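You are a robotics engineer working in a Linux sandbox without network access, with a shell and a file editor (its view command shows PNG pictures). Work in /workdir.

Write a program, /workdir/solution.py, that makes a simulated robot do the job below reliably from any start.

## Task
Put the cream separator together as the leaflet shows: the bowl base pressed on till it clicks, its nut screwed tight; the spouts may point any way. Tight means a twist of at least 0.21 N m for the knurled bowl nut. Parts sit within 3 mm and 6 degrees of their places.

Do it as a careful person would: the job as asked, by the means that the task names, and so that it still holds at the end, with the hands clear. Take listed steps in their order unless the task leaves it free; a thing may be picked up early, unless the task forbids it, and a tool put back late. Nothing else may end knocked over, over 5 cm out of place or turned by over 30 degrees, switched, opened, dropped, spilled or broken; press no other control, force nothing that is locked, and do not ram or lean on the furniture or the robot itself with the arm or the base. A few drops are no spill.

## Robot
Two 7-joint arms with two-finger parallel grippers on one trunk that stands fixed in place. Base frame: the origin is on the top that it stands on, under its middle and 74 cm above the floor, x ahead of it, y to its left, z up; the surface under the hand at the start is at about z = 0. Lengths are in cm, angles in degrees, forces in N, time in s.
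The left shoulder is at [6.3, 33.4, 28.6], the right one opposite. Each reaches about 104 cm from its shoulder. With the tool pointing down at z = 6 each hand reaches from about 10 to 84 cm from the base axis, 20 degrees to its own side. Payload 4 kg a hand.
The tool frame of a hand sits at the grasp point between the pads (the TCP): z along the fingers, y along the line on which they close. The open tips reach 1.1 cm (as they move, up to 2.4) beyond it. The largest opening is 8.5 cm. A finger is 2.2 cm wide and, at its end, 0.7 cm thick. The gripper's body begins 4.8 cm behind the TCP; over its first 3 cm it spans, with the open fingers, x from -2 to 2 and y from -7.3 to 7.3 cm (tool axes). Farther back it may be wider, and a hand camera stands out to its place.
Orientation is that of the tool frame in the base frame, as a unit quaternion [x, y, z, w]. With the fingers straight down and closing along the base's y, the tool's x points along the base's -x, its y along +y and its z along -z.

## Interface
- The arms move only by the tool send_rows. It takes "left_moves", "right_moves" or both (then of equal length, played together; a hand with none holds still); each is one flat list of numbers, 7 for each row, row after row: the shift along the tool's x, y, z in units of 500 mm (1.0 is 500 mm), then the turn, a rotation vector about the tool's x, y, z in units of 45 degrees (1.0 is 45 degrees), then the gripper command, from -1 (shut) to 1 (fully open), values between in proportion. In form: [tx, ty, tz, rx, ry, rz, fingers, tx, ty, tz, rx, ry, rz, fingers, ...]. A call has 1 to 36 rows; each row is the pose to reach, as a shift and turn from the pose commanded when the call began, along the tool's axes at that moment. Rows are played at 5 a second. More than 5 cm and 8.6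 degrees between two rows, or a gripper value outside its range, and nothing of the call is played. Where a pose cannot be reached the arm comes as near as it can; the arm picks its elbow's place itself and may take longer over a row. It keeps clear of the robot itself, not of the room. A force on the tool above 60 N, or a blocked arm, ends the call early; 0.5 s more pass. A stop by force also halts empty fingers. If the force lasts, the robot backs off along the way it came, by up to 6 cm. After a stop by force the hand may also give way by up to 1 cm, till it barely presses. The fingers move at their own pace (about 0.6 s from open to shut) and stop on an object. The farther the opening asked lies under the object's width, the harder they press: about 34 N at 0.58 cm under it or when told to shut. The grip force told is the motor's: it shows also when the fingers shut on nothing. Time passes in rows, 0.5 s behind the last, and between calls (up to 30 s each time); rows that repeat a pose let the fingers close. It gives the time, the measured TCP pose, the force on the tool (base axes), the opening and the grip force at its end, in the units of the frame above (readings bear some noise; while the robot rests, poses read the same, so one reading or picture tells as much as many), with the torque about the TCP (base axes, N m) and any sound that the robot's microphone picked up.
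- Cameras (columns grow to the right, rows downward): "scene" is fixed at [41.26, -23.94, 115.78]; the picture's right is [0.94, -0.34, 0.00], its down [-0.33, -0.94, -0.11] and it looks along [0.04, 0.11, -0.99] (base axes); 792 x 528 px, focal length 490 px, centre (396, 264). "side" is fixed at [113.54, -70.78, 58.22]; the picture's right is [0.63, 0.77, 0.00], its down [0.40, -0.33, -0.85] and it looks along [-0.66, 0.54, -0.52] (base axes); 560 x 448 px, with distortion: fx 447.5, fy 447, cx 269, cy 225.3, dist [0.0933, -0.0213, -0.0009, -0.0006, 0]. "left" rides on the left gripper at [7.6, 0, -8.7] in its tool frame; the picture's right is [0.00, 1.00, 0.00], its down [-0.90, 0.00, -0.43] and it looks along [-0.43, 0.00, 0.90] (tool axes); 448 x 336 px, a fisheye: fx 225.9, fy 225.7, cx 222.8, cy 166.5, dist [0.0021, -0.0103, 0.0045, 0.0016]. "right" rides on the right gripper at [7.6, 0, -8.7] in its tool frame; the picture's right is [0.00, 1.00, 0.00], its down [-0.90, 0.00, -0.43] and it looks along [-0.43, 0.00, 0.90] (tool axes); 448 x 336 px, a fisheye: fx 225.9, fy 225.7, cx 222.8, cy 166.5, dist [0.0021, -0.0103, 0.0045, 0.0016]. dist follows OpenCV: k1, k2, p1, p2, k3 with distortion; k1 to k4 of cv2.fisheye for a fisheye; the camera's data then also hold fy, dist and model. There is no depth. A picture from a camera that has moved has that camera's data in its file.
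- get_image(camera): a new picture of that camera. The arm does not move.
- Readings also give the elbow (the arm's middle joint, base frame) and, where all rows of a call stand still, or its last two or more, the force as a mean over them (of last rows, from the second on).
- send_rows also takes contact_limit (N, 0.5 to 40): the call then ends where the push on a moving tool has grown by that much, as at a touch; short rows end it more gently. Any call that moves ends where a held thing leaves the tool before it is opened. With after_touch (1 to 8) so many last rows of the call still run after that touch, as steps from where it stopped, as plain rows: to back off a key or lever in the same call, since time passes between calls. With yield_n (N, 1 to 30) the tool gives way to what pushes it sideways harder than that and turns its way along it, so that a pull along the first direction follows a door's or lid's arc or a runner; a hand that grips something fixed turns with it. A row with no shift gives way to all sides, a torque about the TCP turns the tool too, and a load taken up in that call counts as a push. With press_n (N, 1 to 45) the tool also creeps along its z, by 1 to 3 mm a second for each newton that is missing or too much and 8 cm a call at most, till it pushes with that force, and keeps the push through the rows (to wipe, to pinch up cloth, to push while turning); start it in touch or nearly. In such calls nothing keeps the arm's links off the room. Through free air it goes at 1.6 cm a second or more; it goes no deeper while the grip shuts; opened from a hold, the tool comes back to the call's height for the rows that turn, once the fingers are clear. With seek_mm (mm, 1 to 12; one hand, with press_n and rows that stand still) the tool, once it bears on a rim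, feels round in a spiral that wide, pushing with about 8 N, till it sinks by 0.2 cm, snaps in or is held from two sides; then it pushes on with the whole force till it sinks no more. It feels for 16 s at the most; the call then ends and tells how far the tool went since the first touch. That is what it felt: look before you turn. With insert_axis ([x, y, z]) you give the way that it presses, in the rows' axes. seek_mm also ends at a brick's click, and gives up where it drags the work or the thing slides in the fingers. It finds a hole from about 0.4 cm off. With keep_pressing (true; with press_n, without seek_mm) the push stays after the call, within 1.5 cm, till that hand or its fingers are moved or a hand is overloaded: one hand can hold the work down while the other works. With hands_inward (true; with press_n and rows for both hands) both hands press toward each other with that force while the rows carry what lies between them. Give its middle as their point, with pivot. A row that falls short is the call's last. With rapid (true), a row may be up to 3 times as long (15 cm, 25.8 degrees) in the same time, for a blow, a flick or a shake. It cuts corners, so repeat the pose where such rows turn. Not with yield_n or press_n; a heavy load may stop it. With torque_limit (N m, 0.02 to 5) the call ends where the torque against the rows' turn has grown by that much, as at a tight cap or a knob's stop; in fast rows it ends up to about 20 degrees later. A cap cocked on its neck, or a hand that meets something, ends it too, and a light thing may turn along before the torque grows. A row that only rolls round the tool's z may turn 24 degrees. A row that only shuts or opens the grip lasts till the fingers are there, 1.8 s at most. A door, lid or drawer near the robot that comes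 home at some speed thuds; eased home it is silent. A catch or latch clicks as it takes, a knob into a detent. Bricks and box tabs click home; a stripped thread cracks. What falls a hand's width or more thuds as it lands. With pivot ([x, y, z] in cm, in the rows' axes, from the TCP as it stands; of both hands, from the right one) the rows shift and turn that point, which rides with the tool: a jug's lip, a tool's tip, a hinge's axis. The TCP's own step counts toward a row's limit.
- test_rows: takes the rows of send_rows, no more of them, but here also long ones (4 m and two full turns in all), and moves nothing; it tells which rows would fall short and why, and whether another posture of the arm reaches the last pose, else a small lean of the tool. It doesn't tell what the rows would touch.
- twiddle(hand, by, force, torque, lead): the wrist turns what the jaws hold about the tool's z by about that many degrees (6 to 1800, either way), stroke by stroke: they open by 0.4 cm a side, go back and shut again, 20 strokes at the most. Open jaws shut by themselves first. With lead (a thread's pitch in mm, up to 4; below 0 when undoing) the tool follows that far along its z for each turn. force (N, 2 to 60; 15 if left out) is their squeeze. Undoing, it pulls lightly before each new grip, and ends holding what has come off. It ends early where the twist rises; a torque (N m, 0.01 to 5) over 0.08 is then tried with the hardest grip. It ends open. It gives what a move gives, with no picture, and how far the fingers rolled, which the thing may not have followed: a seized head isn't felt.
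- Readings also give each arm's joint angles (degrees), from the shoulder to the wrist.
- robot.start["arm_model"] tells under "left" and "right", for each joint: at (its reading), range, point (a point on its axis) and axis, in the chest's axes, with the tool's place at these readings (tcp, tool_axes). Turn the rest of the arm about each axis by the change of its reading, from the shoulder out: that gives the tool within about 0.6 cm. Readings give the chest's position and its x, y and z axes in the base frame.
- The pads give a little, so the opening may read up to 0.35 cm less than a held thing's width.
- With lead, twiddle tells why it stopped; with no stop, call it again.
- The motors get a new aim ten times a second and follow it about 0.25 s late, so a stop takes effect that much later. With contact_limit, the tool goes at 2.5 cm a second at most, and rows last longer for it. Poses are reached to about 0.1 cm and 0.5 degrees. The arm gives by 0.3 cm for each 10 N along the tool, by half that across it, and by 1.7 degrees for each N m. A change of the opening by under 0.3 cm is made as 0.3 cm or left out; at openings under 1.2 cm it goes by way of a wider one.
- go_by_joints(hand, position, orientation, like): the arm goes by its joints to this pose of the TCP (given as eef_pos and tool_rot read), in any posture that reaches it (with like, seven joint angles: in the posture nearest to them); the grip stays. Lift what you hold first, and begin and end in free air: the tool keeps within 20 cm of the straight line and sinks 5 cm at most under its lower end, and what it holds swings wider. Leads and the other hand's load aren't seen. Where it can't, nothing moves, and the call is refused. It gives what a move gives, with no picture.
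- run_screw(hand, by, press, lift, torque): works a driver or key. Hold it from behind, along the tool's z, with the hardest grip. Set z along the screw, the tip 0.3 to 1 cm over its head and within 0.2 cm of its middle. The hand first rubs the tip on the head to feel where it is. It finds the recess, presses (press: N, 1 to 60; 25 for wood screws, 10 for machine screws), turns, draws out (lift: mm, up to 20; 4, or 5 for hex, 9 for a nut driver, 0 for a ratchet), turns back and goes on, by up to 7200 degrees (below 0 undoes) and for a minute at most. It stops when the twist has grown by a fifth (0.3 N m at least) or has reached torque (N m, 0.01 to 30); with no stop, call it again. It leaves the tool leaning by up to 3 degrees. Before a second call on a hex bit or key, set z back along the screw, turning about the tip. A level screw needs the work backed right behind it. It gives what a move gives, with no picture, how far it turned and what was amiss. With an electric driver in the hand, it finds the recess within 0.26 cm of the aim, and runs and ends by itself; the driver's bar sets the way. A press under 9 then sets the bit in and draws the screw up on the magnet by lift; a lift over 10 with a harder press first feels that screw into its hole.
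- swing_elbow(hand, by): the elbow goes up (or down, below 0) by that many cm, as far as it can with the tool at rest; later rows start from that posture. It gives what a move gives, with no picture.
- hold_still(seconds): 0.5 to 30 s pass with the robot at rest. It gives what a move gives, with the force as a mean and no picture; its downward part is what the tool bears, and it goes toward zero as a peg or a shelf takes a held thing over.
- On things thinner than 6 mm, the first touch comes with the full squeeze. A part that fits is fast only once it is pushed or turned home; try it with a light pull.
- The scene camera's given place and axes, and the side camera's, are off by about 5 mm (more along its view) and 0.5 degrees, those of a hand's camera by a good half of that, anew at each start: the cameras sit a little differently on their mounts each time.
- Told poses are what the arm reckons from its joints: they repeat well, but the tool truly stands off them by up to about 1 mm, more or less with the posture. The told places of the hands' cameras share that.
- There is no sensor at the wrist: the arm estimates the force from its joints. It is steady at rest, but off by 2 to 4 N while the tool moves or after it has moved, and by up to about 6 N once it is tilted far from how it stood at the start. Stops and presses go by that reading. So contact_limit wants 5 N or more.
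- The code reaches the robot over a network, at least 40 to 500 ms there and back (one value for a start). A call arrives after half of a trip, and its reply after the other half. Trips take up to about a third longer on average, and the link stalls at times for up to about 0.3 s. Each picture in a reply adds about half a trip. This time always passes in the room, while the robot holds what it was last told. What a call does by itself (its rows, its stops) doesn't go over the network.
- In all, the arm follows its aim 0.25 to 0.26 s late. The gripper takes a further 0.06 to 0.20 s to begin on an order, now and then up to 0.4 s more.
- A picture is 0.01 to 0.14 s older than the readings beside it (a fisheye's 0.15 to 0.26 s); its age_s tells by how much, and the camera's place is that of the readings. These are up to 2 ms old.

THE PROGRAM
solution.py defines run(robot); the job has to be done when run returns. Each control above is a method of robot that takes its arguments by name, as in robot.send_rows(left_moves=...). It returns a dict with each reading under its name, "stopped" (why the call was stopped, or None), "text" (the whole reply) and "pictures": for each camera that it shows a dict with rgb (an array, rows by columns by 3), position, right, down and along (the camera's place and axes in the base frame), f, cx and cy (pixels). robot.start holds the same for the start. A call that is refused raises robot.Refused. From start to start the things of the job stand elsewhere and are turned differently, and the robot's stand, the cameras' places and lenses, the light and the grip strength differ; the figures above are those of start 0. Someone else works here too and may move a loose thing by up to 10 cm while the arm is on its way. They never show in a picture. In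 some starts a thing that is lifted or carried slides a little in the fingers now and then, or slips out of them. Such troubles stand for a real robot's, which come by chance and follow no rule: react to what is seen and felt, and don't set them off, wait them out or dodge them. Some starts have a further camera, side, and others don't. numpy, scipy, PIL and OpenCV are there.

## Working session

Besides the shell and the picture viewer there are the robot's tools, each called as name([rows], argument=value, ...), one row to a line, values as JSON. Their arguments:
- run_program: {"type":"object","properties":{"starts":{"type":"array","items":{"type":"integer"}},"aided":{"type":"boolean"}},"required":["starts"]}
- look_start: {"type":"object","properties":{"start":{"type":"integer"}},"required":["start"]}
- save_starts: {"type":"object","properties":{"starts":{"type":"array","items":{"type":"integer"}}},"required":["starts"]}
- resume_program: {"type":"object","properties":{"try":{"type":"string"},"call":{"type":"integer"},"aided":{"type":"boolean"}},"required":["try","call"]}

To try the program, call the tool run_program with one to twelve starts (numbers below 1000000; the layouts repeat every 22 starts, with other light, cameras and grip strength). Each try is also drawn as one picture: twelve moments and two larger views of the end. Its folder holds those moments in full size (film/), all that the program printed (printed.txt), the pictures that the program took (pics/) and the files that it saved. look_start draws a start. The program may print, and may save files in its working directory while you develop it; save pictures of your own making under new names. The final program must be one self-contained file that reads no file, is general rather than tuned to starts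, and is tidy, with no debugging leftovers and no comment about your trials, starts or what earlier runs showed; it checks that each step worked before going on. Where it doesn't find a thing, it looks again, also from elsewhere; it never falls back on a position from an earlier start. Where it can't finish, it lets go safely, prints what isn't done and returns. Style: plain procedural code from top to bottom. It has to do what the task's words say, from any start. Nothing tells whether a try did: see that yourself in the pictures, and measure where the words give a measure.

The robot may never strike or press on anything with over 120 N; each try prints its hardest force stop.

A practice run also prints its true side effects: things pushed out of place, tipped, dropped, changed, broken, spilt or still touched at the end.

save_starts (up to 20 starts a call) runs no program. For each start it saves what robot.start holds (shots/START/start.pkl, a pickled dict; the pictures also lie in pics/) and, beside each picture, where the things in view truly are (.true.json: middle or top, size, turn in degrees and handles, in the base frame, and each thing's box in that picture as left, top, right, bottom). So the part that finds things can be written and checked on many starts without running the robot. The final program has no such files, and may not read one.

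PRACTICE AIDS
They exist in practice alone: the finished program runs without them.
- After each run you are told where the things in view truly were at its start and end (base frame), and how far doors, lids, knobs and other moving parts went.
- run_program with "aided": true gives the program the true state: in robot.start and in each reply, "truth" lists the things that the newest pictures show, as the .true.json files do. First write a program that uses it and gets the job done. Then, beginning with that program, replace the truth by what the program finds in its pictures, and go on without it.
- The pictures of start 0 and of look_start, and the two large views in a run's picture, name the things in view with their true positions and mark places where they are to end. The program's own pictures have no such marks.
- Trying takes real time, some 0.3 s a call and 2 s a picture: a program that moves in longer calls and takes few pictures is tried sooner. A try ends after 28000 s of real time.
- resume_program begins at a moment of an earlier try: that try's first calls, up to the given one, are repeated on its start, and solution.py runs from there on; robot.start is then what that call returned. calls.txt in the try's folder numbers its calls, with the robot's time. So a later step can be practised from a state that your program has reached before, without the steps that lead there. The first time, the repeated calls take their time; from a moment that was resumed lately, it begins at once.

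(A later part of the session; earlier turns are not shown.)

run_program(starts=[1,3], aided=true)

```text
start 1: the program crashed; ended at 7 s after 4 calls; force stops 0; side effects: none; picture: runs/006_start1/film.png
truly, at the start (base frame, cm): bowl distributor middle [38.4, -14.0, 3.0], turned 84.0 degrees; bowl disc middle [54.3, -27.8, 3.5], turned 90.0 degrees; bowl disc middle [54.3, -20.3, 3.5], turned 90.0 degrees; bowl disc middle [54.3, -12.8, 3.5], turned 90.0 degrees; bowl disc middle [54.3, -5.3, 3.5], turned 90.0 degrees; bowl disc middle [46.7, -27.8, 3.5], turned 90.0 degrees; bowl disc middle [46.7, -20.3, 3.5], turned 90.0 degrees; bowl disc middle [46.7, -12.8, 3.5], turned 90.0 degrees; necked disc middle [34.8, -25.3, 1.7], turned 69.0 degrees; bowl hood middle [28.7, -35.3, 3.9], turned 114.0 degrees; skim milk spout middle [54.9, 18.4, 3.7], turned -103.0 degrees; cream spout middle [51.5, 47.0, 2.4], turned -94.0 degrees; float chamber middle [34.4, 26.7, 1.7], turned 60.0 degrees; milk float middle [51.2, 4.0, 1.2], turned 90.0 degrees; milk tank middle [29.2, 46.1, 3.6], turned 95.0 degrees; tap plug middle [46.7, -5.3, 5.1], turned 90.0 degrees
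truly, at the end (base frame, cm): bowl distributor middle [38.4, -14.0, 3.0], turned 84.0 degrees; bowl disc middle [54.3, -27.8, 3.5], turned 90.0 degrees; bowl disc middle [54.3, -20.3, 3.5], turned 90.0 degrees; bowl disc middle [54.3, -12.8, 3.5], turned 90.0 degrees; bowl disc middle [54.3, -5.3, 3.5], turned 90.0 degrees; bowl disc middle [46.7, -27.8, 3.5], turned 90.0 degrees; bowl disc middle [46.7, -20.3, 3.5], turned 90.0 degrees; bowl disc middle [46.7, -12.8, 3.5], turned 90.0 degrees; necked disc middle [34.8, -25.3, 1.7], turned 69.0 degrees; bowl hood middle [28.7, -35.3, 3.9], turned 114.0 degrees; skim milk spout middle [54.9, 18.4, 3.7], turned -103.0 degrees; cream spout middle [51.5, 47.0, 2.4], turned -94.0 degrees; float chamber middle [34.4, 26.7, 1.7], turned 60.0 degrees; milk float middle [51.2, 4.0, 1.2], turned 90.0 degrees; milk tank middle [29.2, 46.1, 3.6], turned 95.0 degrees; tap plug middle [46.7, -5.3, 5.1], turned 90.0 degrees
((array([40.95, 10.24,  0.  ]), array([0., 0., 1.])), 0.749663805580384)
{'left': array([  43.06,   16.13,   31.57, -180.11,   -0.  ,    0.  ]), 'right': array([ 42.42, -17.82,  33.33, 180.  ,  -0.11,   0.  ])}
  #1 t=1.8 r [ 42.43 -17.75  36.03 180.    -0.23  -0.11] F [0.2, 0.0, 1.9] T [0.14, -0.03, 0.0] gap 8.51 0.0 J3 -47 J7 145  
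  #2 t=5.9 r [39.96  7.61 25.74 61.05  5.14 -1.44] F [-23.8, -23.3, 8.3] T [3.12, -2.89, 0.9] gap 8.51 0.1 J3 -19 J7 2  ['right hand out of reach, approached as far as the arm can: row 17 (row 17: the arm would meet the other arm; short by 1.1 cm and 5.0 degrees)']
  #3 t=6.8 r [39.97  7.6  25.78 61.05  5.24 -1.49] F [-23.9, -23.3, 8.0] T [3.11, -2.87, 0.89] gap 8.51 0.0 J3 -19 J7 2  ['right hand out of reach, approached as far as the arm can: row 1 (row 1: the arm would meet the other arm; short by 1.1 cm and 2.0 degrees)']
Traceback (most recent call last):
  File "solution.py", line 756, in run
    move(job,h,s,rest=1); take_view(job,h)
                          ~~~~~~~~~^^^^^^^
  File "solution.py", line 730, in take_view
    v = view_from(job, camera, r["pictures"][camera])
  File "solution.py", line 632, in view_from
    now = measured(job, camera)
  File "solution.py", line 534, in measured
    position = np.array(reading[hand + "_eef_pos"], float)
                        ~~~~~~~^^^^^^^^^^^^^^^^^^^
KeyError: 'right_eef_pos'

start 3: the program crashed; ended at 9 s after 4 calls; force stops 0; side effects: none; picture: runs/006_start3/film.png
truly, at the start (base frame, cm): bowl distributor middle [37.1, -4.6, 3.0], turned 80.0 degrees; bowl disc middle [54.3, -17.8, 3.5], turned 90.0 degrees; bowl disc middle [54.3, -10.3, 3.5], turned 90.0 degrees; bowl disc middle [54.3, -2.8, 3.5], turned 90.0 degrees; bowl disc middle [54.3, 4.7, 3.5], turned 90.0 degrees; bowl disc middle [46.7, -17.8, 3.5], turned 90.0 degrees; bowl disc middle [46.7, -10.3, 3.5], turned 90.0 degrees; bowl disc middle [46.7, -2.8, 3.5], turned 90.0 degrees; necked disc middle [33.7, -12.7, 1.7], turned 93.0 degrees; bowl hood middle [32.1, -25.7, 3.9], turned 58.0 degrees; skim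 milk spout middle [52.9, 31.0, 3.7], turned -102.0 degrees; cream spout middle [46.4, 56.4, 2.4], turned -67.0 degrees; float chamber middle [31.8, 35.8, 1.7], turned 58.0 degrees; milk float middle [50.8, 13.4, 1.2], turned 83.0 degrees; milk tank middle [26.7, 55.2, 3.6], turned 94.0 degrees; tap plug middle [46.7, 4.7, 5.1], turned 90.0 degrees
truly, at the end (base frame, cm): bowl distributor middle [37.1, -4.6, 3.0], turned 80.0 degrees; bowl disc middle [54.3, -17.8, 3.5], turned 90.0 degrees; bowl disc middle [54.3, -10.3, 3.5], turned 90.0 degrees; bowl disc middle [54.3, -2.8, 3.5], turned 90.0 degrees; bowl disc middle [54.3, 4.7, 3.5], turned 90.0 degrees; bowl disc middle [46.7, -17.8, 3.5], turned 90.0 degrees; bowl disc middle [46.7, -10.3, 3.5], turned 90.0 degrees; bowl disc middle [46.7, -2.8, 3.5], turned 90.0 degrees; necked disc middle [33.7, -12.7, 1.7], turned 93.0 degrees; bowl hood middle [32.1, -25.7, 3.9], turned 58.0 degrees; skim milk spout middle [52.9, 31.0, 3.7], turned -102.0 degrees; cream spout middle [46.4, 56.4, 2.4], turned -67.0 degrees; float chamber middle [31.8, 35.8, 1.7], turned 58.0 degrees; milk float middle [50.8, 13.4, 1.2], turned 83.0 degrees; milk tank middle [26.7, 55.2, 3.6], turned 94.0 degrees; tap plug middle [46.7, 4.7, 5.1], turned 90.0 degrees
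((array([40.52, 20.1 ,  0.  ]), array([0., 0., 1.])), 0.7642261429946919)
{'left': array([ 48.54,  39.7 ,  35.83, 180.  ,  -0.  ,   0.  ]), 'right': array([ 45.09,  -9.04,  30.6 , 180.  ,  -0.11,  -0.11])}
  #1 t=2.6 r [ 45.07  -8.96  35.94 180.    -0.11  -0.11] F [0.1, 1.8, -0.1] T [-0.31, -0.13, -0.01] gap 8.52 0.0 J3 -23 J7 141  
  #2 t=7.4 r [40.49 20.1  24.09 57.23 -0.01 -0.26] F [-0.3, -1.0, -0.1] T [0.22, -0.15, -0.08] gap 8.52 0.3 J3 1 J7 0  
  #3 t=8.5 r [40.53 20.07 20.   57.23 -0.26  0.01] F [-0.7, -1.0, 0.5] T [0.11, -0.23, 0.14] gap 8.52 0.1 J3 1 J7 0  
Traceback (most recent call last):
  File "solution.py", line 756, in run
    move(job,h,s,rest=1); take_view(job,h)
                          ~~~~~~~~~^^^^^^^
  File "solution.py", line 730, in take_view
    v = view_from(job, camera, r["pictures"][camera])
  File "solution.py", line 632, in view_from
    now = measured(job, camera)
  File "solution.py", line 534, in measured
    position = np.array(reading[hand + "_eef_pos"], float)
                        ~~~~~~~^^^^^^^^^^^^^^^^^^^
KeyError: 'right_eef_pos'
```

```bash
cd /workdir; ls -la . dev runs tmp; cat dev/p1_head.py
```

```text
.:
total 68
drwxr-xr-x  8 agent agent  4096 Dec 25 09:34 .
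drwxr-xr-x 22 root  root   4096 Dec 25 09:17 ..
drwxr-xr-x  2 agent agent  4096 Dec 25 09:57 dev
drwxr-xr-x  2 agent agent  4096 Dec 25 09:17 pics
drwxr-xr-x  7 agent agent  4096 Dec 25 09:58 runs
drwxr-xr-x 42 agent agent  4096 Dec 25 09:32 shots
-rw-r--r--  1 agent agent 36059 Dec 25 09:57 solution.py
drwxr-xr-x  3 agent agent  4096 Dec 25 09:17 start0
drwxr-xr-x  2 agent agent  4096 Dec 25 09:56 tmp

dev:
total 92
drwxr-xr-x 2 agent agent  4096 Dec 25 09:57 .
drwxr-xr-x 8 agent agent  4096 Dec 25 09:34 ..
-rw-r--r-- 1 agent agent  2392 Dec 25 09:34 cam.py
-rw-r--r-- 1 agent agent  1043 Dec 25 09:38 e1.py
-rw-r--r-- 1 agent agent  3303 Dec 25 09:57 e2.py
-rw-r--r-- 1 agent agent  5520 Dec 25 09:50 fit0.py
-rw-r--r-- 1 agent agent  2754 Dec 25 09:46 geo.py
-rw-r--r-- 1 agent agent  5000 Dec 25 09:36 lib0.py
-rw-r--r-- 1 agent agent  6559 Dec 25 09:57 p1_head.py
-rw-r--r-- 1 agent agent 17661 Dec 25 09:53 p2_vision.py
-rw-r--r-- 1 agent agent  8536 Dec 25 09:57 p3_motion.py
-rw-r--r-- 1 agent agent   891 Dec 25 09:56 rep_det.py
-rw-r--r-- 1 agent agent  3028 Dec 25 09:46 sift_cal.py
-rw-r--r-- 1 agent agent  1592 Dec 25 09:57 test_det.py

runs:
total 28
drwxr-xr-x 7 agent agent 4096 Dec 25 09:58 .
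drwxr-xr-x 8 agent agent 4096 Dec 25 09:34 ..
drwxr-xr-x 4 agent agent 4096 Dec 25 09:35 003_start3
drwxr-xr-x 4 agent agent 4096 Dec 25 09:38 004_start3
drwxr-xr-x 4 agent agent 4096 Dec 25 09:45 005_start3
drwxr-xr-x 4 agent agent 4096 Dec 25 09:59 006_start1
drwxr-xr-x 4 agent agent 4096 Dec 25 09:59 006_start3

tmp:
total 26608
drwxr-xr-x 2 agent agent    4096 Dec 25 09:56 .
drwxr-xr-x 8 agent agent    4096 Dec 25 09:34 ..
-rw-r--r-- 1 agent agent    1246 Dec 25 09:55 a.txt
-rw-r--r-- 1 agent agent    1249 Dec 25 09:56 b.txt
-rw-r--r-- 1 agent agent 2974586 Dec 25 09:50 c.png
-rw-r--r-- 1 agent agent 4044024 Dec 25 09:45 c2.png
-rw-r--r-- 1 agent agent 3175851 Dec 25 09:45 c3.png
-rw-r--r-- 1 agent agent     293 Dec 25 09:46 cal005.pkl
-rw-r--r-- 1 agent agent    2079 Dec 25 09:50 col.py
-rw-r--r-- 1 agent agent     186 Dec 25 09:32 crop.py
-rw-r--r-- 1 agent agent  283473 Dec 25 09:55 det_0.pkl
-rw-r--r-- 1 agent agent  282816 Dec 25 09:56 det_20.pkl
-rw-r--r-- 1 agent agent     317 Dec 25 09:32 m.py
-rw-r--r-- 1 agent agent 4427821 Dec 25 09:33 m0.png
-rw-r--r-- 1 agent agent 3902983 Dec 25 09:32 m1.png
-rw-r--r-- 1 agent agent 3950655 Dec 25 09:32 m2.png
-rw-r--r-- 1 agent agent 4129735 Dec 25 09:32 m3.png
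-rw-r--r-- 1 agent agent    1337 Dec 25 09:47 side.py
-rw-r--r-- 1 agent agent     318 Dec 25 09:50 t.py
-rw-r--r-- 1 agent agent     448 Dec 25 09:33 truth.py
-rw-r--r-- 1 agent agent     818 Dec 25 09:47 xy005.pkl
"""Assemble the cream separator in the leaflet's order. Lengths in cm, angles in degrees.

Every part is a solid of revolution. Its pose is a pair (foot, axis): the middle of its
underside and the unit vector along which it stands.
"""
import cv2
import numpy as np
from scipy import ndimage
from scipy.optimize import least_squares
from scipy.spatial.transform import Rotation

UP = np.array([0.0, 0.0, 1.0])
HANDS = ("left", "right")

# outline: half the cross-section as (radius, height); rings: the edges that show in a
# picture, the plainest from above first; paint: (radius, height, colour) on the surface.
SHAPES = {
    "housing": dict(
        outline=[(0, 0), (7.6, 0), (7.6, .6), (6.8, .6), (5.6, 5.6), (5.13, 5.6), (5.13, 6),
                 (.8, 6), (.8, 6.3), (.4, 6.3), (.4, 7.2), (0, 7.2)],
        rings=[(5.13, 5.97), (7.6, .6), (.8, 6.2)],
        paint=[(2.5, 6, "steel"), (4.5, 6, "steel"), (6.2, 3.1, "red"), (7.1, .6, "red")]),
    "base": dict(
        outline=[(0, 0), (3.8, 0), (3.8, 1.65), (3.53, 1.65), (3.53, 1.25), (.6, 1.25),
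                 (.6, 10.1), (0, 10.2)],
        rings=[(3.83, 1.65), (3.11, 1.28), (3.53, 1.62), (.58, 1.15), (.55, 10.08)],
        paint=[(1.5, 1.25, "steel"), (2.5, 1.25, "steel"), (3.3, 1.28, "gasket")]),
    "distributor": dict(
        outline=[(.68, 1.2), (2.3, 0), (2.6, 0), (2.6, .33), (1.15, 1.4), (.95, 1.4), (.95, 6),
                 (.68, 6)],
        rings=[(2.59, .33), (.68, 6.05), (.95, 5.97)],
        paint=[(1.6, 1.07, "brass"), (2.2, .63, "brass"), (.95, 3.5, "brass"), (.2, 6, "dark")]),
    "disc": dict(
        outline=[(1.07, 1.6), (2.55, 0), (2.8, 0), (2.8, .32), (1.39, 1.72), (1.39, 1.93),
                 (1.07, 1.93)],
        rings=[(2.81, .32), (1.07, 1.93), (1.39, 1.93)],
        paint=[(1.8, 1.31, "steel"), (2.4, .72, "steel")]),
    "necked disc": dict(
        outline=[(1.03, 1.6), (2.55, 0), (2.8, 0), (2.8, .35), (1.28, 1.75), (1.28, 3.4),
                 (1.03, 3.4)],
        rings=[(2.8, .35), (1.02, 3.45), (1.3, 1.74), (1.26, 3.37)],
        paint=[(1.7, 1.36, "copper"), (2.4, .72, "copper")]),
    "hood": dict(
        outline=[(.71, 7.3), (1.5, 7.3), (1.5, 5.8), (3.1, 4.1), (3.1, 0), (3.4, 0), (3.4, 4.18),
                 (1.79, 6), (1.79, 7.8), (.71, 7.8)],
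        rings=[(3.41, 4.18), (.72, 7.83), (1.79, 7.75), (1.79, 6), (3.4, .05)],
        paint=[(1.25, 7.8, "steel"), (2.4, 5.31, "steel"), (3, 4.63, "steel"), (.2, 7.8, "dark")]),
    "nut": dict(
        outline=[(.68, 0), (1.35, 0), (1.35, 1.2), (.68, 1.2)],
        rings=[(1.33, 1.16), (.69, 1.23), (1.36, .06)],
        paint=[(1.02, 1.2, "brass"), (.2, 1.2, "dark")]),
    "skim spout": dict(
        outline=[(5.2, 0), (5.6, 0), (5.6, 7.4), (5.2, 7.4), (5.2, 4.7), (4, 4.95), (4, 4.35),
                 (5.2, 4.2)],
        rings=[(5.62, 7.37), (5.18, 7.32), (4.03, 4.37), (5.6, .05)],
        paint=[(5.4, 7.4, "blue"), (4.6, 4.83, "blue"), (5.6, 3, "blue")]),
    "cream spout": dict(
        outline=[(2.62, .8), (4.8, .6), (4.8, 0), (5.1, 0), (5.1, .55), (5.62, .55), (5.62, 4.8),
                 (5.2, 4.8), (5.2, 1.05), (2.62, 1.1)],
        rings=[(5.63, 4.75), (2.63, 1.1), (5.18, 4.7), (5.63, .55)],
        paint=[(3.2, 1.09, "yellow"), (4.4, 1.07, "yellow"), (5.4, 4.8, "yellow")]),
    "float chamber": dict(
        outline=[(.35, 0), (5.1, 0), (5.1, .55), (5.62, .55), (5.62, 3.4), (5.2, 3.4), (5.2, .82),
                 (2.92, .82), (2.92, 1.45), (2.6, 1.45), (2.6, .82), (.35, .82)],
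        rings=[(5.63, 3.35), (2.94, 1.45), (.37, .8), (5.18, 3.3), (5.63, .55)],
        paint=[(1.6, .82, "steel"), (4, .82, "steel"), (5.4, 3.4, "steel")]),
    "float": dict(
        outline=[(0, 0), (2.2, 0), (2.4, .25), (2.4, 1.15), (.68, 1.36), (.68, 2.3), (0, 2.3)],
        rings=[(2.41, 1.15), (.68, 2.28), (.68, 1.37), (2.39, .25)],
        paint=[(.3, 2.3, "red"), (1.2, 1.3, "red"), (2, 1.2, "red")]),
    "tank": dict(
        outline=[(.62, 0), (5.1, 0), (5.1, .55), (6, .55), (7.5, 3.4), (8.25, 7.1), (7.95, 7.1),
                 (7.2, 3.5), (5.7, .88), (1.2, .88), (1.2, 2), (.62, 2)],
        rings=[(8.25, 7.03), (1.21, 1.98), (.64, 1.98), (1.2, .88), (5.7, .88)],
        paint=[(.92, 2, "brass"), (3, .88, "steel"), (5, .88, "steel"), (7.55, 5.2, "steel")]),
    "tap plug": dict(
        outline=[(0, 0), (.5, 0), (.5, 1.15), (1.02, 1.15), (1.02, 1.65), (.58, 2), (.58, 5.47),
                 (1.07, 5.47), (1.07, 7.05), (.8, 7.33), (0, 7.33)],
        rings=[(1.09, 7.06), (1.06, 5.47), (.8, 7.36), (1.01, 1.66), (.58, 2)],
        paint=[(.4, 7.33, "slate"), (1.07, 6.2, "slate"), (.58, 3, "brass"), (.58, 4.5, "brass")]),
    "pipe": dict(outline=[(0, 0), (1.5, 0), (1.5, 6.8), (0, 6.8)]),
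    "post": dict(outline=[(0, 0), (7, 0), (7, 39), (0, 39)]),
}
PIPE_HEIGHT = {"skim spout": 5.3, "cream spout": 2}
RACK_HEIGHT = {"disc": 2.62, "tap plug": 1.4}

# Colours as stretches (from, to, width) in log(R/G), log(G/B), with grey at the origin.
WOOD = np.array([.115, .14])
COLOURS = {
    "wood": ((.11, .12), (.12, .21), .045),
    "steel": ((-.02, -.03), (.025, .04), .045),
    "slate": ((-.04, -.07), (.02, .02), .05),
    "brass": ((.14, .34), (.36, 1.3), .07),
    "yellow": ((.11, .36), (.2, 1.1), .07),
    "copper": ((.36, .29), (.85, 1), .11),
    "red": ((.35, .05), (1.4, .35), .13),
    "gasket": ((.17, .01), (.8, .15), .08),
    "blue": ((-.16, -.11), (-1.2, -.6), .11),
}

# width: what the jaws hold; tips: the fingertips' height over the part's foot; wall: the radius
# at which a wide part is held by its wall; seat: the foot's height in the finished separator;
# entry: the foot's height where the part first meets a close fit.
PARTS = {
    "base": dict(width=1.2, tips=5.5, seat=6.3, entry=7.2),
    "distributor": dict(width=1.9, tips=3.4, seat=7.5, entry=15.5),
    "disc": dict(width=5.6, tips=-.45, seat=7.9, entry=15),
    "necked disc": dict(width=2.55, tips=1.95, seat=10.7, entry=15),
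    "hood": dict(width=3.6, tips=6.25, seat=7.55, entry=13.5),
    "nut": dict(width=2.7, tips=.3, seat=15.35, entry=16.5),
    "skim spout": dict(width=.4, tips=5.4, wall=5.4, seat=5.6, entry=8),
    "cream spout": dict(width=.4, tips=2.2, wall=5.4, seat=12.45, entry=13.5),
    "float chamber": dict(width=.4, tips=1.2, wall=5.4, seat=16.7, entry=17.3),
    "float": dict(width=1.35, tips=1.55, seat=17.5, entry=18.2),
    "tank": dict(width=2.4, tips=1.12, seat=19.55, entry=20.2),
    "tap plug": dict(width=2.15, tips=5.3, seat=20.4, entry=21.6),
}
DISCS, DISC_PITCH = 7, .4
CAMERA = np.array([7.6, 0, -8.7])
FULL_OPENING = 8.5
```

```bash
cd /workdir; cat dev/p2_vision.py
```

```text
# ------------------------------------------------------------------ geometry

def unit(v):
    return v / np.maximum(np.linalg.norm(v, axis=-1, keepdims=True), 1e-9)


def heading(angle):
    return np.array([np.cos(np.radians(angle)), np.sin(np.radians(angle)), 0.0])


def bearing(v):
    return float(np.degrees(np.arctan2(v[1], v[0])))


def turn_by(vector):
    return Rotation.from_rotvec(vector, degrees=True).as_matrix()


def angle_between(a, b):
    return float(np.degrees(np.arccos(np.clip(a @ b, -1, 1))))


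def frame_of(axis):
    side = unit(np.cross(axis, [0, 1, 0] if abs(axis[1]) < .9 else [1, 0, 0]))
    return np.column_stack([side, np.cross(axis, side), axis])


def circle(radius, height, count):
    a = np.arange(count) * 2 * np.pi / count
    return np.column_stack([radius * np.cos(a), radius * np.sin(a), np.full(count, float(height))])


def size_of(kind):
    """The part's greatest radius and its height."""
    return np.max(SHAPES[kind]["outline"], axis=0)


def section_of(kind):
    """The cross-section as a mask of 50 cells to the cm, a little inside the true surface."""
    shape = SHAPES[kind]
    if "section" not in shape:
        mask = np.zeros((600, 500), np.uint8)
        cv2.fillPoly(mask, [np.round(np.array(shape["outline"]) * 50).astype(np.int32)], 1)
        whole = np.pad(np.hstack([mask[:, ::-1], mask]), ((4, 0), (0, 0)))
        shape["section"] = cv2.erode(whole, np.ones((7, 7), np.uint8))[4:, 500:] > 0
    return shape["section"]


def fingertip(gap):
    """How far the tips reach beyond the TCP at this opening."""
    return 2.4 - 5.7 + np.sqrt(5.7 ** 2 - (gap / 2 - .6) ** 2)


def box_points(low, high, step):
    spans = [np.linspace(a, b, int(np.ceil((b - a) / step)) + 1) for a, b in zip(low, high)]
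    return np.stack(np.meshgrid(*spans, indexing="ij"), -1).reshape(-1, 3)


def gripper_boxes(gap):
    """Fingers, their links and the palm as boxes (low corner, high corner) in the tool frame."""
    tip, half = fingertip(gap), gap / 2
    boxes = [((-2, -6.5 - .1 * gap, -7.8), (2, 6.5 + .1 * gap, -4.8))]
    for width, inner, outer, back, front in ((1.1, half, half + .75, tip - 2, tip),
                                             (1.1, half, half + 1.4, tip - 3.8, tip - 2),
                                             (1.6, half + .3, half + 2.6, tip - 5, tip - 3.8),
                                             (2, half * .4, 5 + .25 * gap, -4.8, tip - 5)):
        boxes.append(((-width, inner, back), (width, outer, front)))
        boxes.append(((-width, -outer, back), (width, -inner, front)))
    return boxes


# ------------------------------------------------------------------ pictures

def project(view, points):
    x, y, z = np.moveaxis((points - view["eye"]) @ view["axes"], -1, 0)
    k = view["dist"]
    if view["model"] == "fisheye":
        r = np.maximum(np.hypot(x, y), 1e-9)
        t = np.minimum(np.arctan2(r, z), 1.4)
        s = t * t
        scale = t * (1 + s * (k[0] + s * (k[1] + s * (k[2] + s * k[3])))) / r
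        u, v = x * scale, y * scale
    else:
        a, b = x / np.maximum(z, 1e-3), y / np.maximum(z, 1e-3)
        s = np.minimum(a * a + b * b, 1.5)
        scale = 1 + s * (k[0] + s * (k[1] + s * k[4]))
        u = a * scale + 2 * k[2] * a * b + k[3] * (s + 2 * a * a)
        v = b * scale + 2 * k[3] * a * b + k[2] * (s + 2 * b * b)
    return np.stack([view["cx"] + view["fx"] * u, view["cy"] + view["fy"] * v], -1)


def sample(image, pixels, method=cv2.INTER_LINEAR):
    grid = np.clip(pixels, -9, 2000).astype(np.float32).reshape(len(pixels), -1, 2)
    values = cv2.remap(image, grid[..., 0], grid[..., 1], method)
    return values.reshape(pixels.shape[:-1] + image.shape[2:])


def chroma_of(rgb):
    log = np.log(cv2.GaussianBlur(rgb.astype(np.float32), (0, 0), .6) + 8)
    return log[..., :2] - log[..., 1:], log.mean(-1)


def white_balance(rgb):
    """A camera's colour cast and the wood's brightness, from the grey and the wood it shows."""
    chroma, light = chroma_of(rgb)
    lit = (light > 4.1) & (light < 5.45)
    bins = np.arange(-.305, .45, .01)
    counts = np.histogram2d(*chroma[lit].T, bins=[bins, bins])[0]
    counts = np.sqrt(ndimage.gaussian_filter(counts, 1.5))
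    both = (counts * ndimage.shift(counts, -WOOD / .01, order=1))[15:46, 15:46]
    cast = (np.array(np.unravel_index(np.argmax(both), both.shape)) - 15) * .01
    wooden = lit & (np.linalg.norm(chroma - cast - WOOD, axis=-1) < .05)
    return cast, float(np.median(light[wooden if wooden.any() else lit]))


def slopes_of(image):
    return cv2.Scharr(image, cv2.CV_32F, 1, 0) / 32, cv2.Scharr(image, cv2.CV_32F, 0, 1) / 32


def edge_field(gx, gy, floor):
    """Edge direction as a doubled angle; its length is near 1 at a clear edge and 0 elsewhere."""
    xx, yy, xy = (gx * gx).sum(-1), (gy * gy).sum(-1), (gx * gy).sum(-1)
    return np.stack([xx - yy, 2 * xy], -1) / (xx + yy + floor * floor)[..., None]


def remount(view, mount):
    """Correct a view's place by the camera's error on its mount (shift, turn)."""
    view["eye"] = view["told eye"] + view["told axes"] @ mount[:3]
    view["axes"] = view["told axes"] @ turn_by(mount[3:])


def make_view(picture, balance, mount, tool=None, gap=None):
    axes = np.column_stack([picture["right"], picture["down"], picture["along"]])
    view = {"told eye": np.array(picture["position"], float),
            "told axes": Rotation.from_matrix(axes).as_matrix(),
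            "model": picture.get("model"), "dist": picture.get("dist", np.zeros(5)),
            "fx": picture["f"], "fy": picture.get("fy", picture["f"]),
            "cx": picture["cx"], "cy": picture["cy"], "tool": tool, "maps": {}}
    remount(view, mount)
    cast, wood_light = balance
    chroma, light = chroma_of(picture["rgb"])
    view["chroma"], view["light"] = chroma - cast.astype(np.float32), light - wood_light
    view["image"] = cv2.GaussianBlur(picture["rgb"].astype(np.float32), (0, 0), .55)
    view["image"] *= 140 / np.exp(wood_light)
    view["gx"], view["gy"] = slopes_of(view["image"])
    view["edges"] = edge_field(view["gx"], view["gy"], 9)

    rows, columns = np.indices(light.shape)
    inside = np.zeros(light.shape, bool)
    inside[3:-3, 3:-3] = True
    if view["model"] == "fisheye":
        inside &= np.hypot(columns - view["cx"], rows - view["cy"]) < view["fx"]
    gripper = np.zeros(light.shape, np.uint8)
    if tool is not None:
        for low, high in gripper_boxes(gap):
            pixels = project(view, tool[0] + box_points(low, high, 1.5) @ tool[1].T)
            cv2.fillConvexPoly(gripper, cv2.convexHull(np.round(pixels).astype(np.int32)), 1)
        gripper = cv2.dilate(gripper, np.ones((7, 7), np.uint8))
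    view["inside"] = inside.astype(np.float32)
    view["free"] = (inside & (gripper == 0)).astype(np.float32)
    return view


def colour_map(view, colour):
    """How well each pixel has this colour, from 0 to 1."""
    if colour not in view["maps"]:
        if colour == "dark":
            match = np.clip((-view["light"] - .3) / .4, 0, 1)
        else:
            start, end, width = COLOURS[colour]
            offset, span = view["chroma"] - start, np.subtract(end, start)
            share = np.clip(offset @ span / (span @ span), 0, 1)[..., None]
            miss = np.linalg.norm(offset - share * span, axis=-1)
            match = np.exp(-.5 * (miss / (width * (1 + share[..., 0] * (span @ span > .1)))) ** 4)
            if colour == "steel":
                match *= np.clip((view["light"] + .9) / .3, 0, 1)
            if colour == "slate":
                match *= np.clip((.3 - view["light"]) / .15, 0, 1)
        view["maps"][colour] = match.astype(np.float32)
    return view["maps"][colour]


def in_sight(view, points, solids):
    """Which points lie in the picture, hidden neither by the gripper nor by these solids."""
    pixels = project(view, points)
    seen = sample(view["free"], pixels) > .99
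    if view["tool"] is not None:
        before_fingers = (points - view["tool"][0]) @ view["tool"][1] - (1.3, 0, 0)
        near = (before_fingers[:, 0] > 0) & (before_fingers[:, 2] < 2)
        seen |= near & (sample(view["inside"], pixels) > .99)
    steps = np.arange(.1, 13, .1)[None, :, None]
    rays = points[:, None] + unit(view["eye"] - points)[:, None] * steps
    for kind, (foot, axis) in solids:
        height = (rays - foot) @ axis
        radius = np.sqrt(np.maximum(((rays - foot) ** 2).sum(-1) - height ** 2, 0))
        cells = np.clip(height * 50 + .5, 0, 599), np.clip(radius * 50 + .5, 0, 499)
        seen &= ~section_of(kind)[cells[0].astype(int), cells[1].astype(int)].any(1)
    return seen


def visible_edges(view, kind, pose, others=()):
    """Points on the part's rings and side contours, with tangents, in the part's frame."""
    foot, axis = pose
    frame = frame_of(axis)
    eye = (view["eye"] - foot) @ frame
    points, tangents = [], []
    for radius, height in SHAPES[kind]["rings"]:
        ring = circle(radius, height, int(16 + 14 * radius))
        points.append(ring)
        tangents.append(unit(np.cross(UP, ring)))
    outline = np.array(SHAPES[kind]["outline"], float)
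    for (r0, z0), (r1, z1) in zip(outline, outline[1:]):
        if z1 - z0 < .9 or r1 == 0:
            continue
        cosine = (r0 + (r1 - r0) / (z1 - z0) * (eye[2] - z0)) / max(np.hypot(*eye[:2]), 1e-6)
        if abs(cosine) < .9:
            for side in (-1, 1):
                out = heading(bearing(eye) + side * np.degrees(np.arccos(cosine)))
                low, high = r0 * out + z0 * UP, r1 * out + z1 * UP
                shares = np.linspace(0, 1, int(3 * (z1 - z0)) + 2)[1:-1, None]
                points.append(low + shares * (high - low))
                tangents.append(np.tile(unit(high - low), (len(shares), 1)))
    points, tangents = np.vstack(points), np.vstack(tangents)
    seen = in_sight(view, foot + points @ frame.T, [(kind, pose), *others])
    return points[seen], tangents[seen]


def pixels_and_normals(view, points, tangents):
    pixels = project(view, points)
    along = unit(project(view, points + .02 * tangents) - pixels)
    return pixels, np.stack([along[..., 1], -along[..., 0]], -1)


def edge_agreement(view, pixels, normals):
    field = sample(view["edges"], pixels)
    x, y = normals[..., 0], normals[..., 1]
    return field[..., 0] * (x * x - y * y) + field[..., 1] * 2 * x * y


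def nearest_edges(view, pixels, normals, reach):
    """For each pixel the offset along its normal to the best edge, and that edge's weight."""
    steps = np.arange(-reach - .25, reach + .3, .25)
    line = pixels[:, None] + normals[:, None] * steps[None, :, None]
    gx, gy = (sample(view[name], line, cv2.INTER_CUBIC) for name in ("gx", "gy"))
    across = np.linalg.norm(gx * normals[:, None, :1] + gy * normals[:, None, 1:], axis=-1)
    peaks = (across[:, 1:-1] > across[:, :-2]) & (across[:, 1:-1] >= across[:, 2:])
    best = np.argmax(peaks * across[:, 1:-1] * np.exp(-.5 * (steps[1:-1] / reach) ** 2), 1) + 1
    index = np.arange(len(pixels))
    before, top, after = (across[index, best + k] for k in (-1, 0, 1))
    offsets = steps[best] + .125 * (before - after) / np.minimum(before - 2 * top + after, -1e-6)
    offsets = np.where(peaks.any(1), offsets, 0)
    agreement = edge_agreement(view, line[index, best], normals)
    return offsets, np.where(peaks.any(1), np.clip(agreement, 0, 1), 0)


def moved(pose, change, axes, pivot):
    """The pose shifted and turned (change: six numbers along axes) about a point on its axis."""
    foot, axis = pose
    new_axis = turn_by(axes @ change[3:]) @ axis
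    return foot + pivot * (axis - new_axis) + axes @ change[:3], new_axis


def fit_pose(view, kind, pose, freedom, axes=np.eye(3), pivot=0.0, others=()):
    """Pull the part's edges onto the picture's; freedom is how far each of six numbers may go."""
    freedom = np.asarray(freedom, float)
    change = np.zeros(6)
    for reach in (2.5, 1.75, 1.25, 1.25):
        now = moved(pose, change, axes, pivot)
        points, tangents = visible_edges(view, kind, now, others)
        if len(points) < 12:
            break
        frame = frame_of(now[1])
        arms, centre = (points - pivot * UP) @ frame.T, now[0] + pivot * now[1]
        pixels, normals = pixels_and_normals(view, centre + arms, tangents @ frame.T)
        offsets, weights = nearest_edges(view, pixels, normals, reach)
        motions = [*axes.T, *(np.radians(np.cross(line, arms)) for line in axes.T)]
        slope = np.column_stack([((project(view, centre + arms + .01 * motion) - pixels)
                                  * normals).sum(-1) / .01 for motion in motions]) * freedom
        step = np.zeros(6)
        for _ in range(6):
            trust = weights / (1 + ((offsets - slope @ step) / (.35 * reach)) ** 2)
            step = np.linalg.solve(slope.T @ (slope * trust[:, None]) + np.eye(6),
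                                   slope.T @ (trust * offsets) - change / np.maximum(freedom, 1e-9))
        change += step * freedom
    return moved(pose, change, axes, pivot)


def match_of(view, kind, pose, others=()):
    """How well the picture shows the part at this pose, by edges and colours, from 0 to 1."""
    foot, axis = pose
    frame = frame_of(axis)
    points, tangents = visible_edges(view, kind, pose, others)
    if len(points) < 20:
        return 0.0
    pixels, normals = pixels_and_normals(view, foot + points @ frame.T, tangents @ frame.T)
    offsets, weights = nearest_edges(view, pixels, normals, 1.5)
    edges = np.mean(weights * np.exp(-.5 * (offsets / .9) ** 2))
    shares = {}
    for radius, height, colour in SHAPES[kind]["paint"]:
        spots = foot + circle(radius, height, 20) @ frame.T
        seen = in_sight(view, spots, [(kind, pose), *others])
        if seen.sum() > 3:
            match = sample(colour_map(view, colour), project(view, spots[seen]))
            shares.setdefault(colour, []).extend(match)
    if not shares:
        return 0.0
    colours = [np.mean(match) for match in shares.values()]
    return float(np.sqrt(edges * (np.mean(colours) + min(colours)) / 2))


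def search_pose(view, kind, pose, spans, freedom, axes=np.eye(3), pivot=0.0, others=()):
    """The best pose within spans (six pairs: how far, in what steps) of this one, and its match."""
    points, tangents = visible_edges(view, kind, pose, others)
    if len(points) < 20:
        return pose, 0.0
    thin = slice(None, None, 1 + len(points) // 120)
    frame = frame_of(pose[1])
    arms, tangents = (points[thin] - pivot * UP) @ frame.T, tangents[thin] @ frame.T
    ranges = [np.arange(-int(far / step), int(far / step) + 1) * step for far, step in spans]
    changes = np.stack(np.meshgrid(*ranges, indexing="ij"), -1)
    flat = changes.reshape(-1, 6)
    turns = turn_by(flat[:, 3:] @ axes.T).transpose(0, 2, 1)
    centres = pose[0] + pivot * pose[1] + flat[:, :3] @ axes.T
    pixels, normals = pixels_and_normals(view, centres[:, None] + arms @ turns, tangents @ turns)
    scores = edge_agreement(view, pixels, normals).mean(1).reshape(changes.shape[:-1])
    peaks = np.flatnonzero(scores == ndimage.maximum_filter(scores, 3))
    results = []
    for peak in peaks[np.argsort(-scores.ravel()[peaks])[:3]]:
        start = moved(pose, flat[peak], axes, pivot)
        fitted = fit_pose(view, kind, start, freedom, axes, pivot, others)
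        results.append((fitted, match_of(view, kind, fitted, others)))
    return max(results, key=lambda result: result[1])


def plan_view(view, area, cell, height):
    """Where the cells of a level grid at this height lie in the picture."""
    key = (area, cell, round(height * 2) / 2)
    if key not in view["maps"]:
        x, y = np.arange(area[0], area[1], cell), np.arange(area[2], area[3], cell)
        grid = np.stack(np.broadcast_arrays(x[:, None], y[None, :], key[2]), -1)
        view["maps"][key] = project(view, grid).astype(np.float32)
    return view["maps"][key]


def ring_kernel(radius, cell):
    """A ring-shaped weight, and the doubled angle of its normal, on a grid."""
    half = int(radius / cell) + 2
    x, y = np.indices((2 * half + 1, 2 * half + 1)) - half
    weight = np.clip(1 - abs(np.hypot(x, y) - radius / cell), 0, 1)
    angle = 2 * np.arctan2(x, y)
    return weight / weight.sum(), np.cos(angle), np.sin(angle)


def find_standing(view, kind, area, level, cell=.25, count=4):
    """Parts of this kind standing at this level within area (x0, x1, y0, y1), as (pose, match)."""
    shape, edges, colours = SHAPES[kind], 0, 0
    for radius, height in shape["rings"][:2]:
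        flat = sample(view["image"], plan_view(view, area, cell, level + height))
        field = edge_field(*slopes_of(cv2.GaussianBlur(flat, (0, 0), .7)), 30 * cell)
        weight, cosine, sine = ring_kernel(radius, cell)
        edges += (cv2.filter2D(field[..., 0], -1, weight * cosine)
                  + cv2.filter2D(field[..., 1], -1, weight * sine)) / 2
    for radius, height, colour in shape["paint"]:
        flat = sample(colour_map(view, colour), plan_view(view, area, cell, level + height))
        colours += cv2.filter2D(flat, -1, ring_kernel(radius, cell)[0]) / len(shape["paint"])
    scores = np.maximum(edges, 0) * colours
    peaks = np.argwhere((scores == ndimage.maximum_filter(scores, int(2.5 / cell))) & (scores > .06))
    found = []
    for i, j in peaks[np.argsort(-scores[tuple(peaks.T)])[:count]]:
        foot = np.array([area[0] + i * cell, area[2] + j * cell, level])
        pose = fit_pose(view, kind, (foot, UP), (1, 1, 0, 0, 0, 0))
        found.append((pose, match_of(view, kind, pose)))
    return sorted(found, key=lambda result: -result[1])
```

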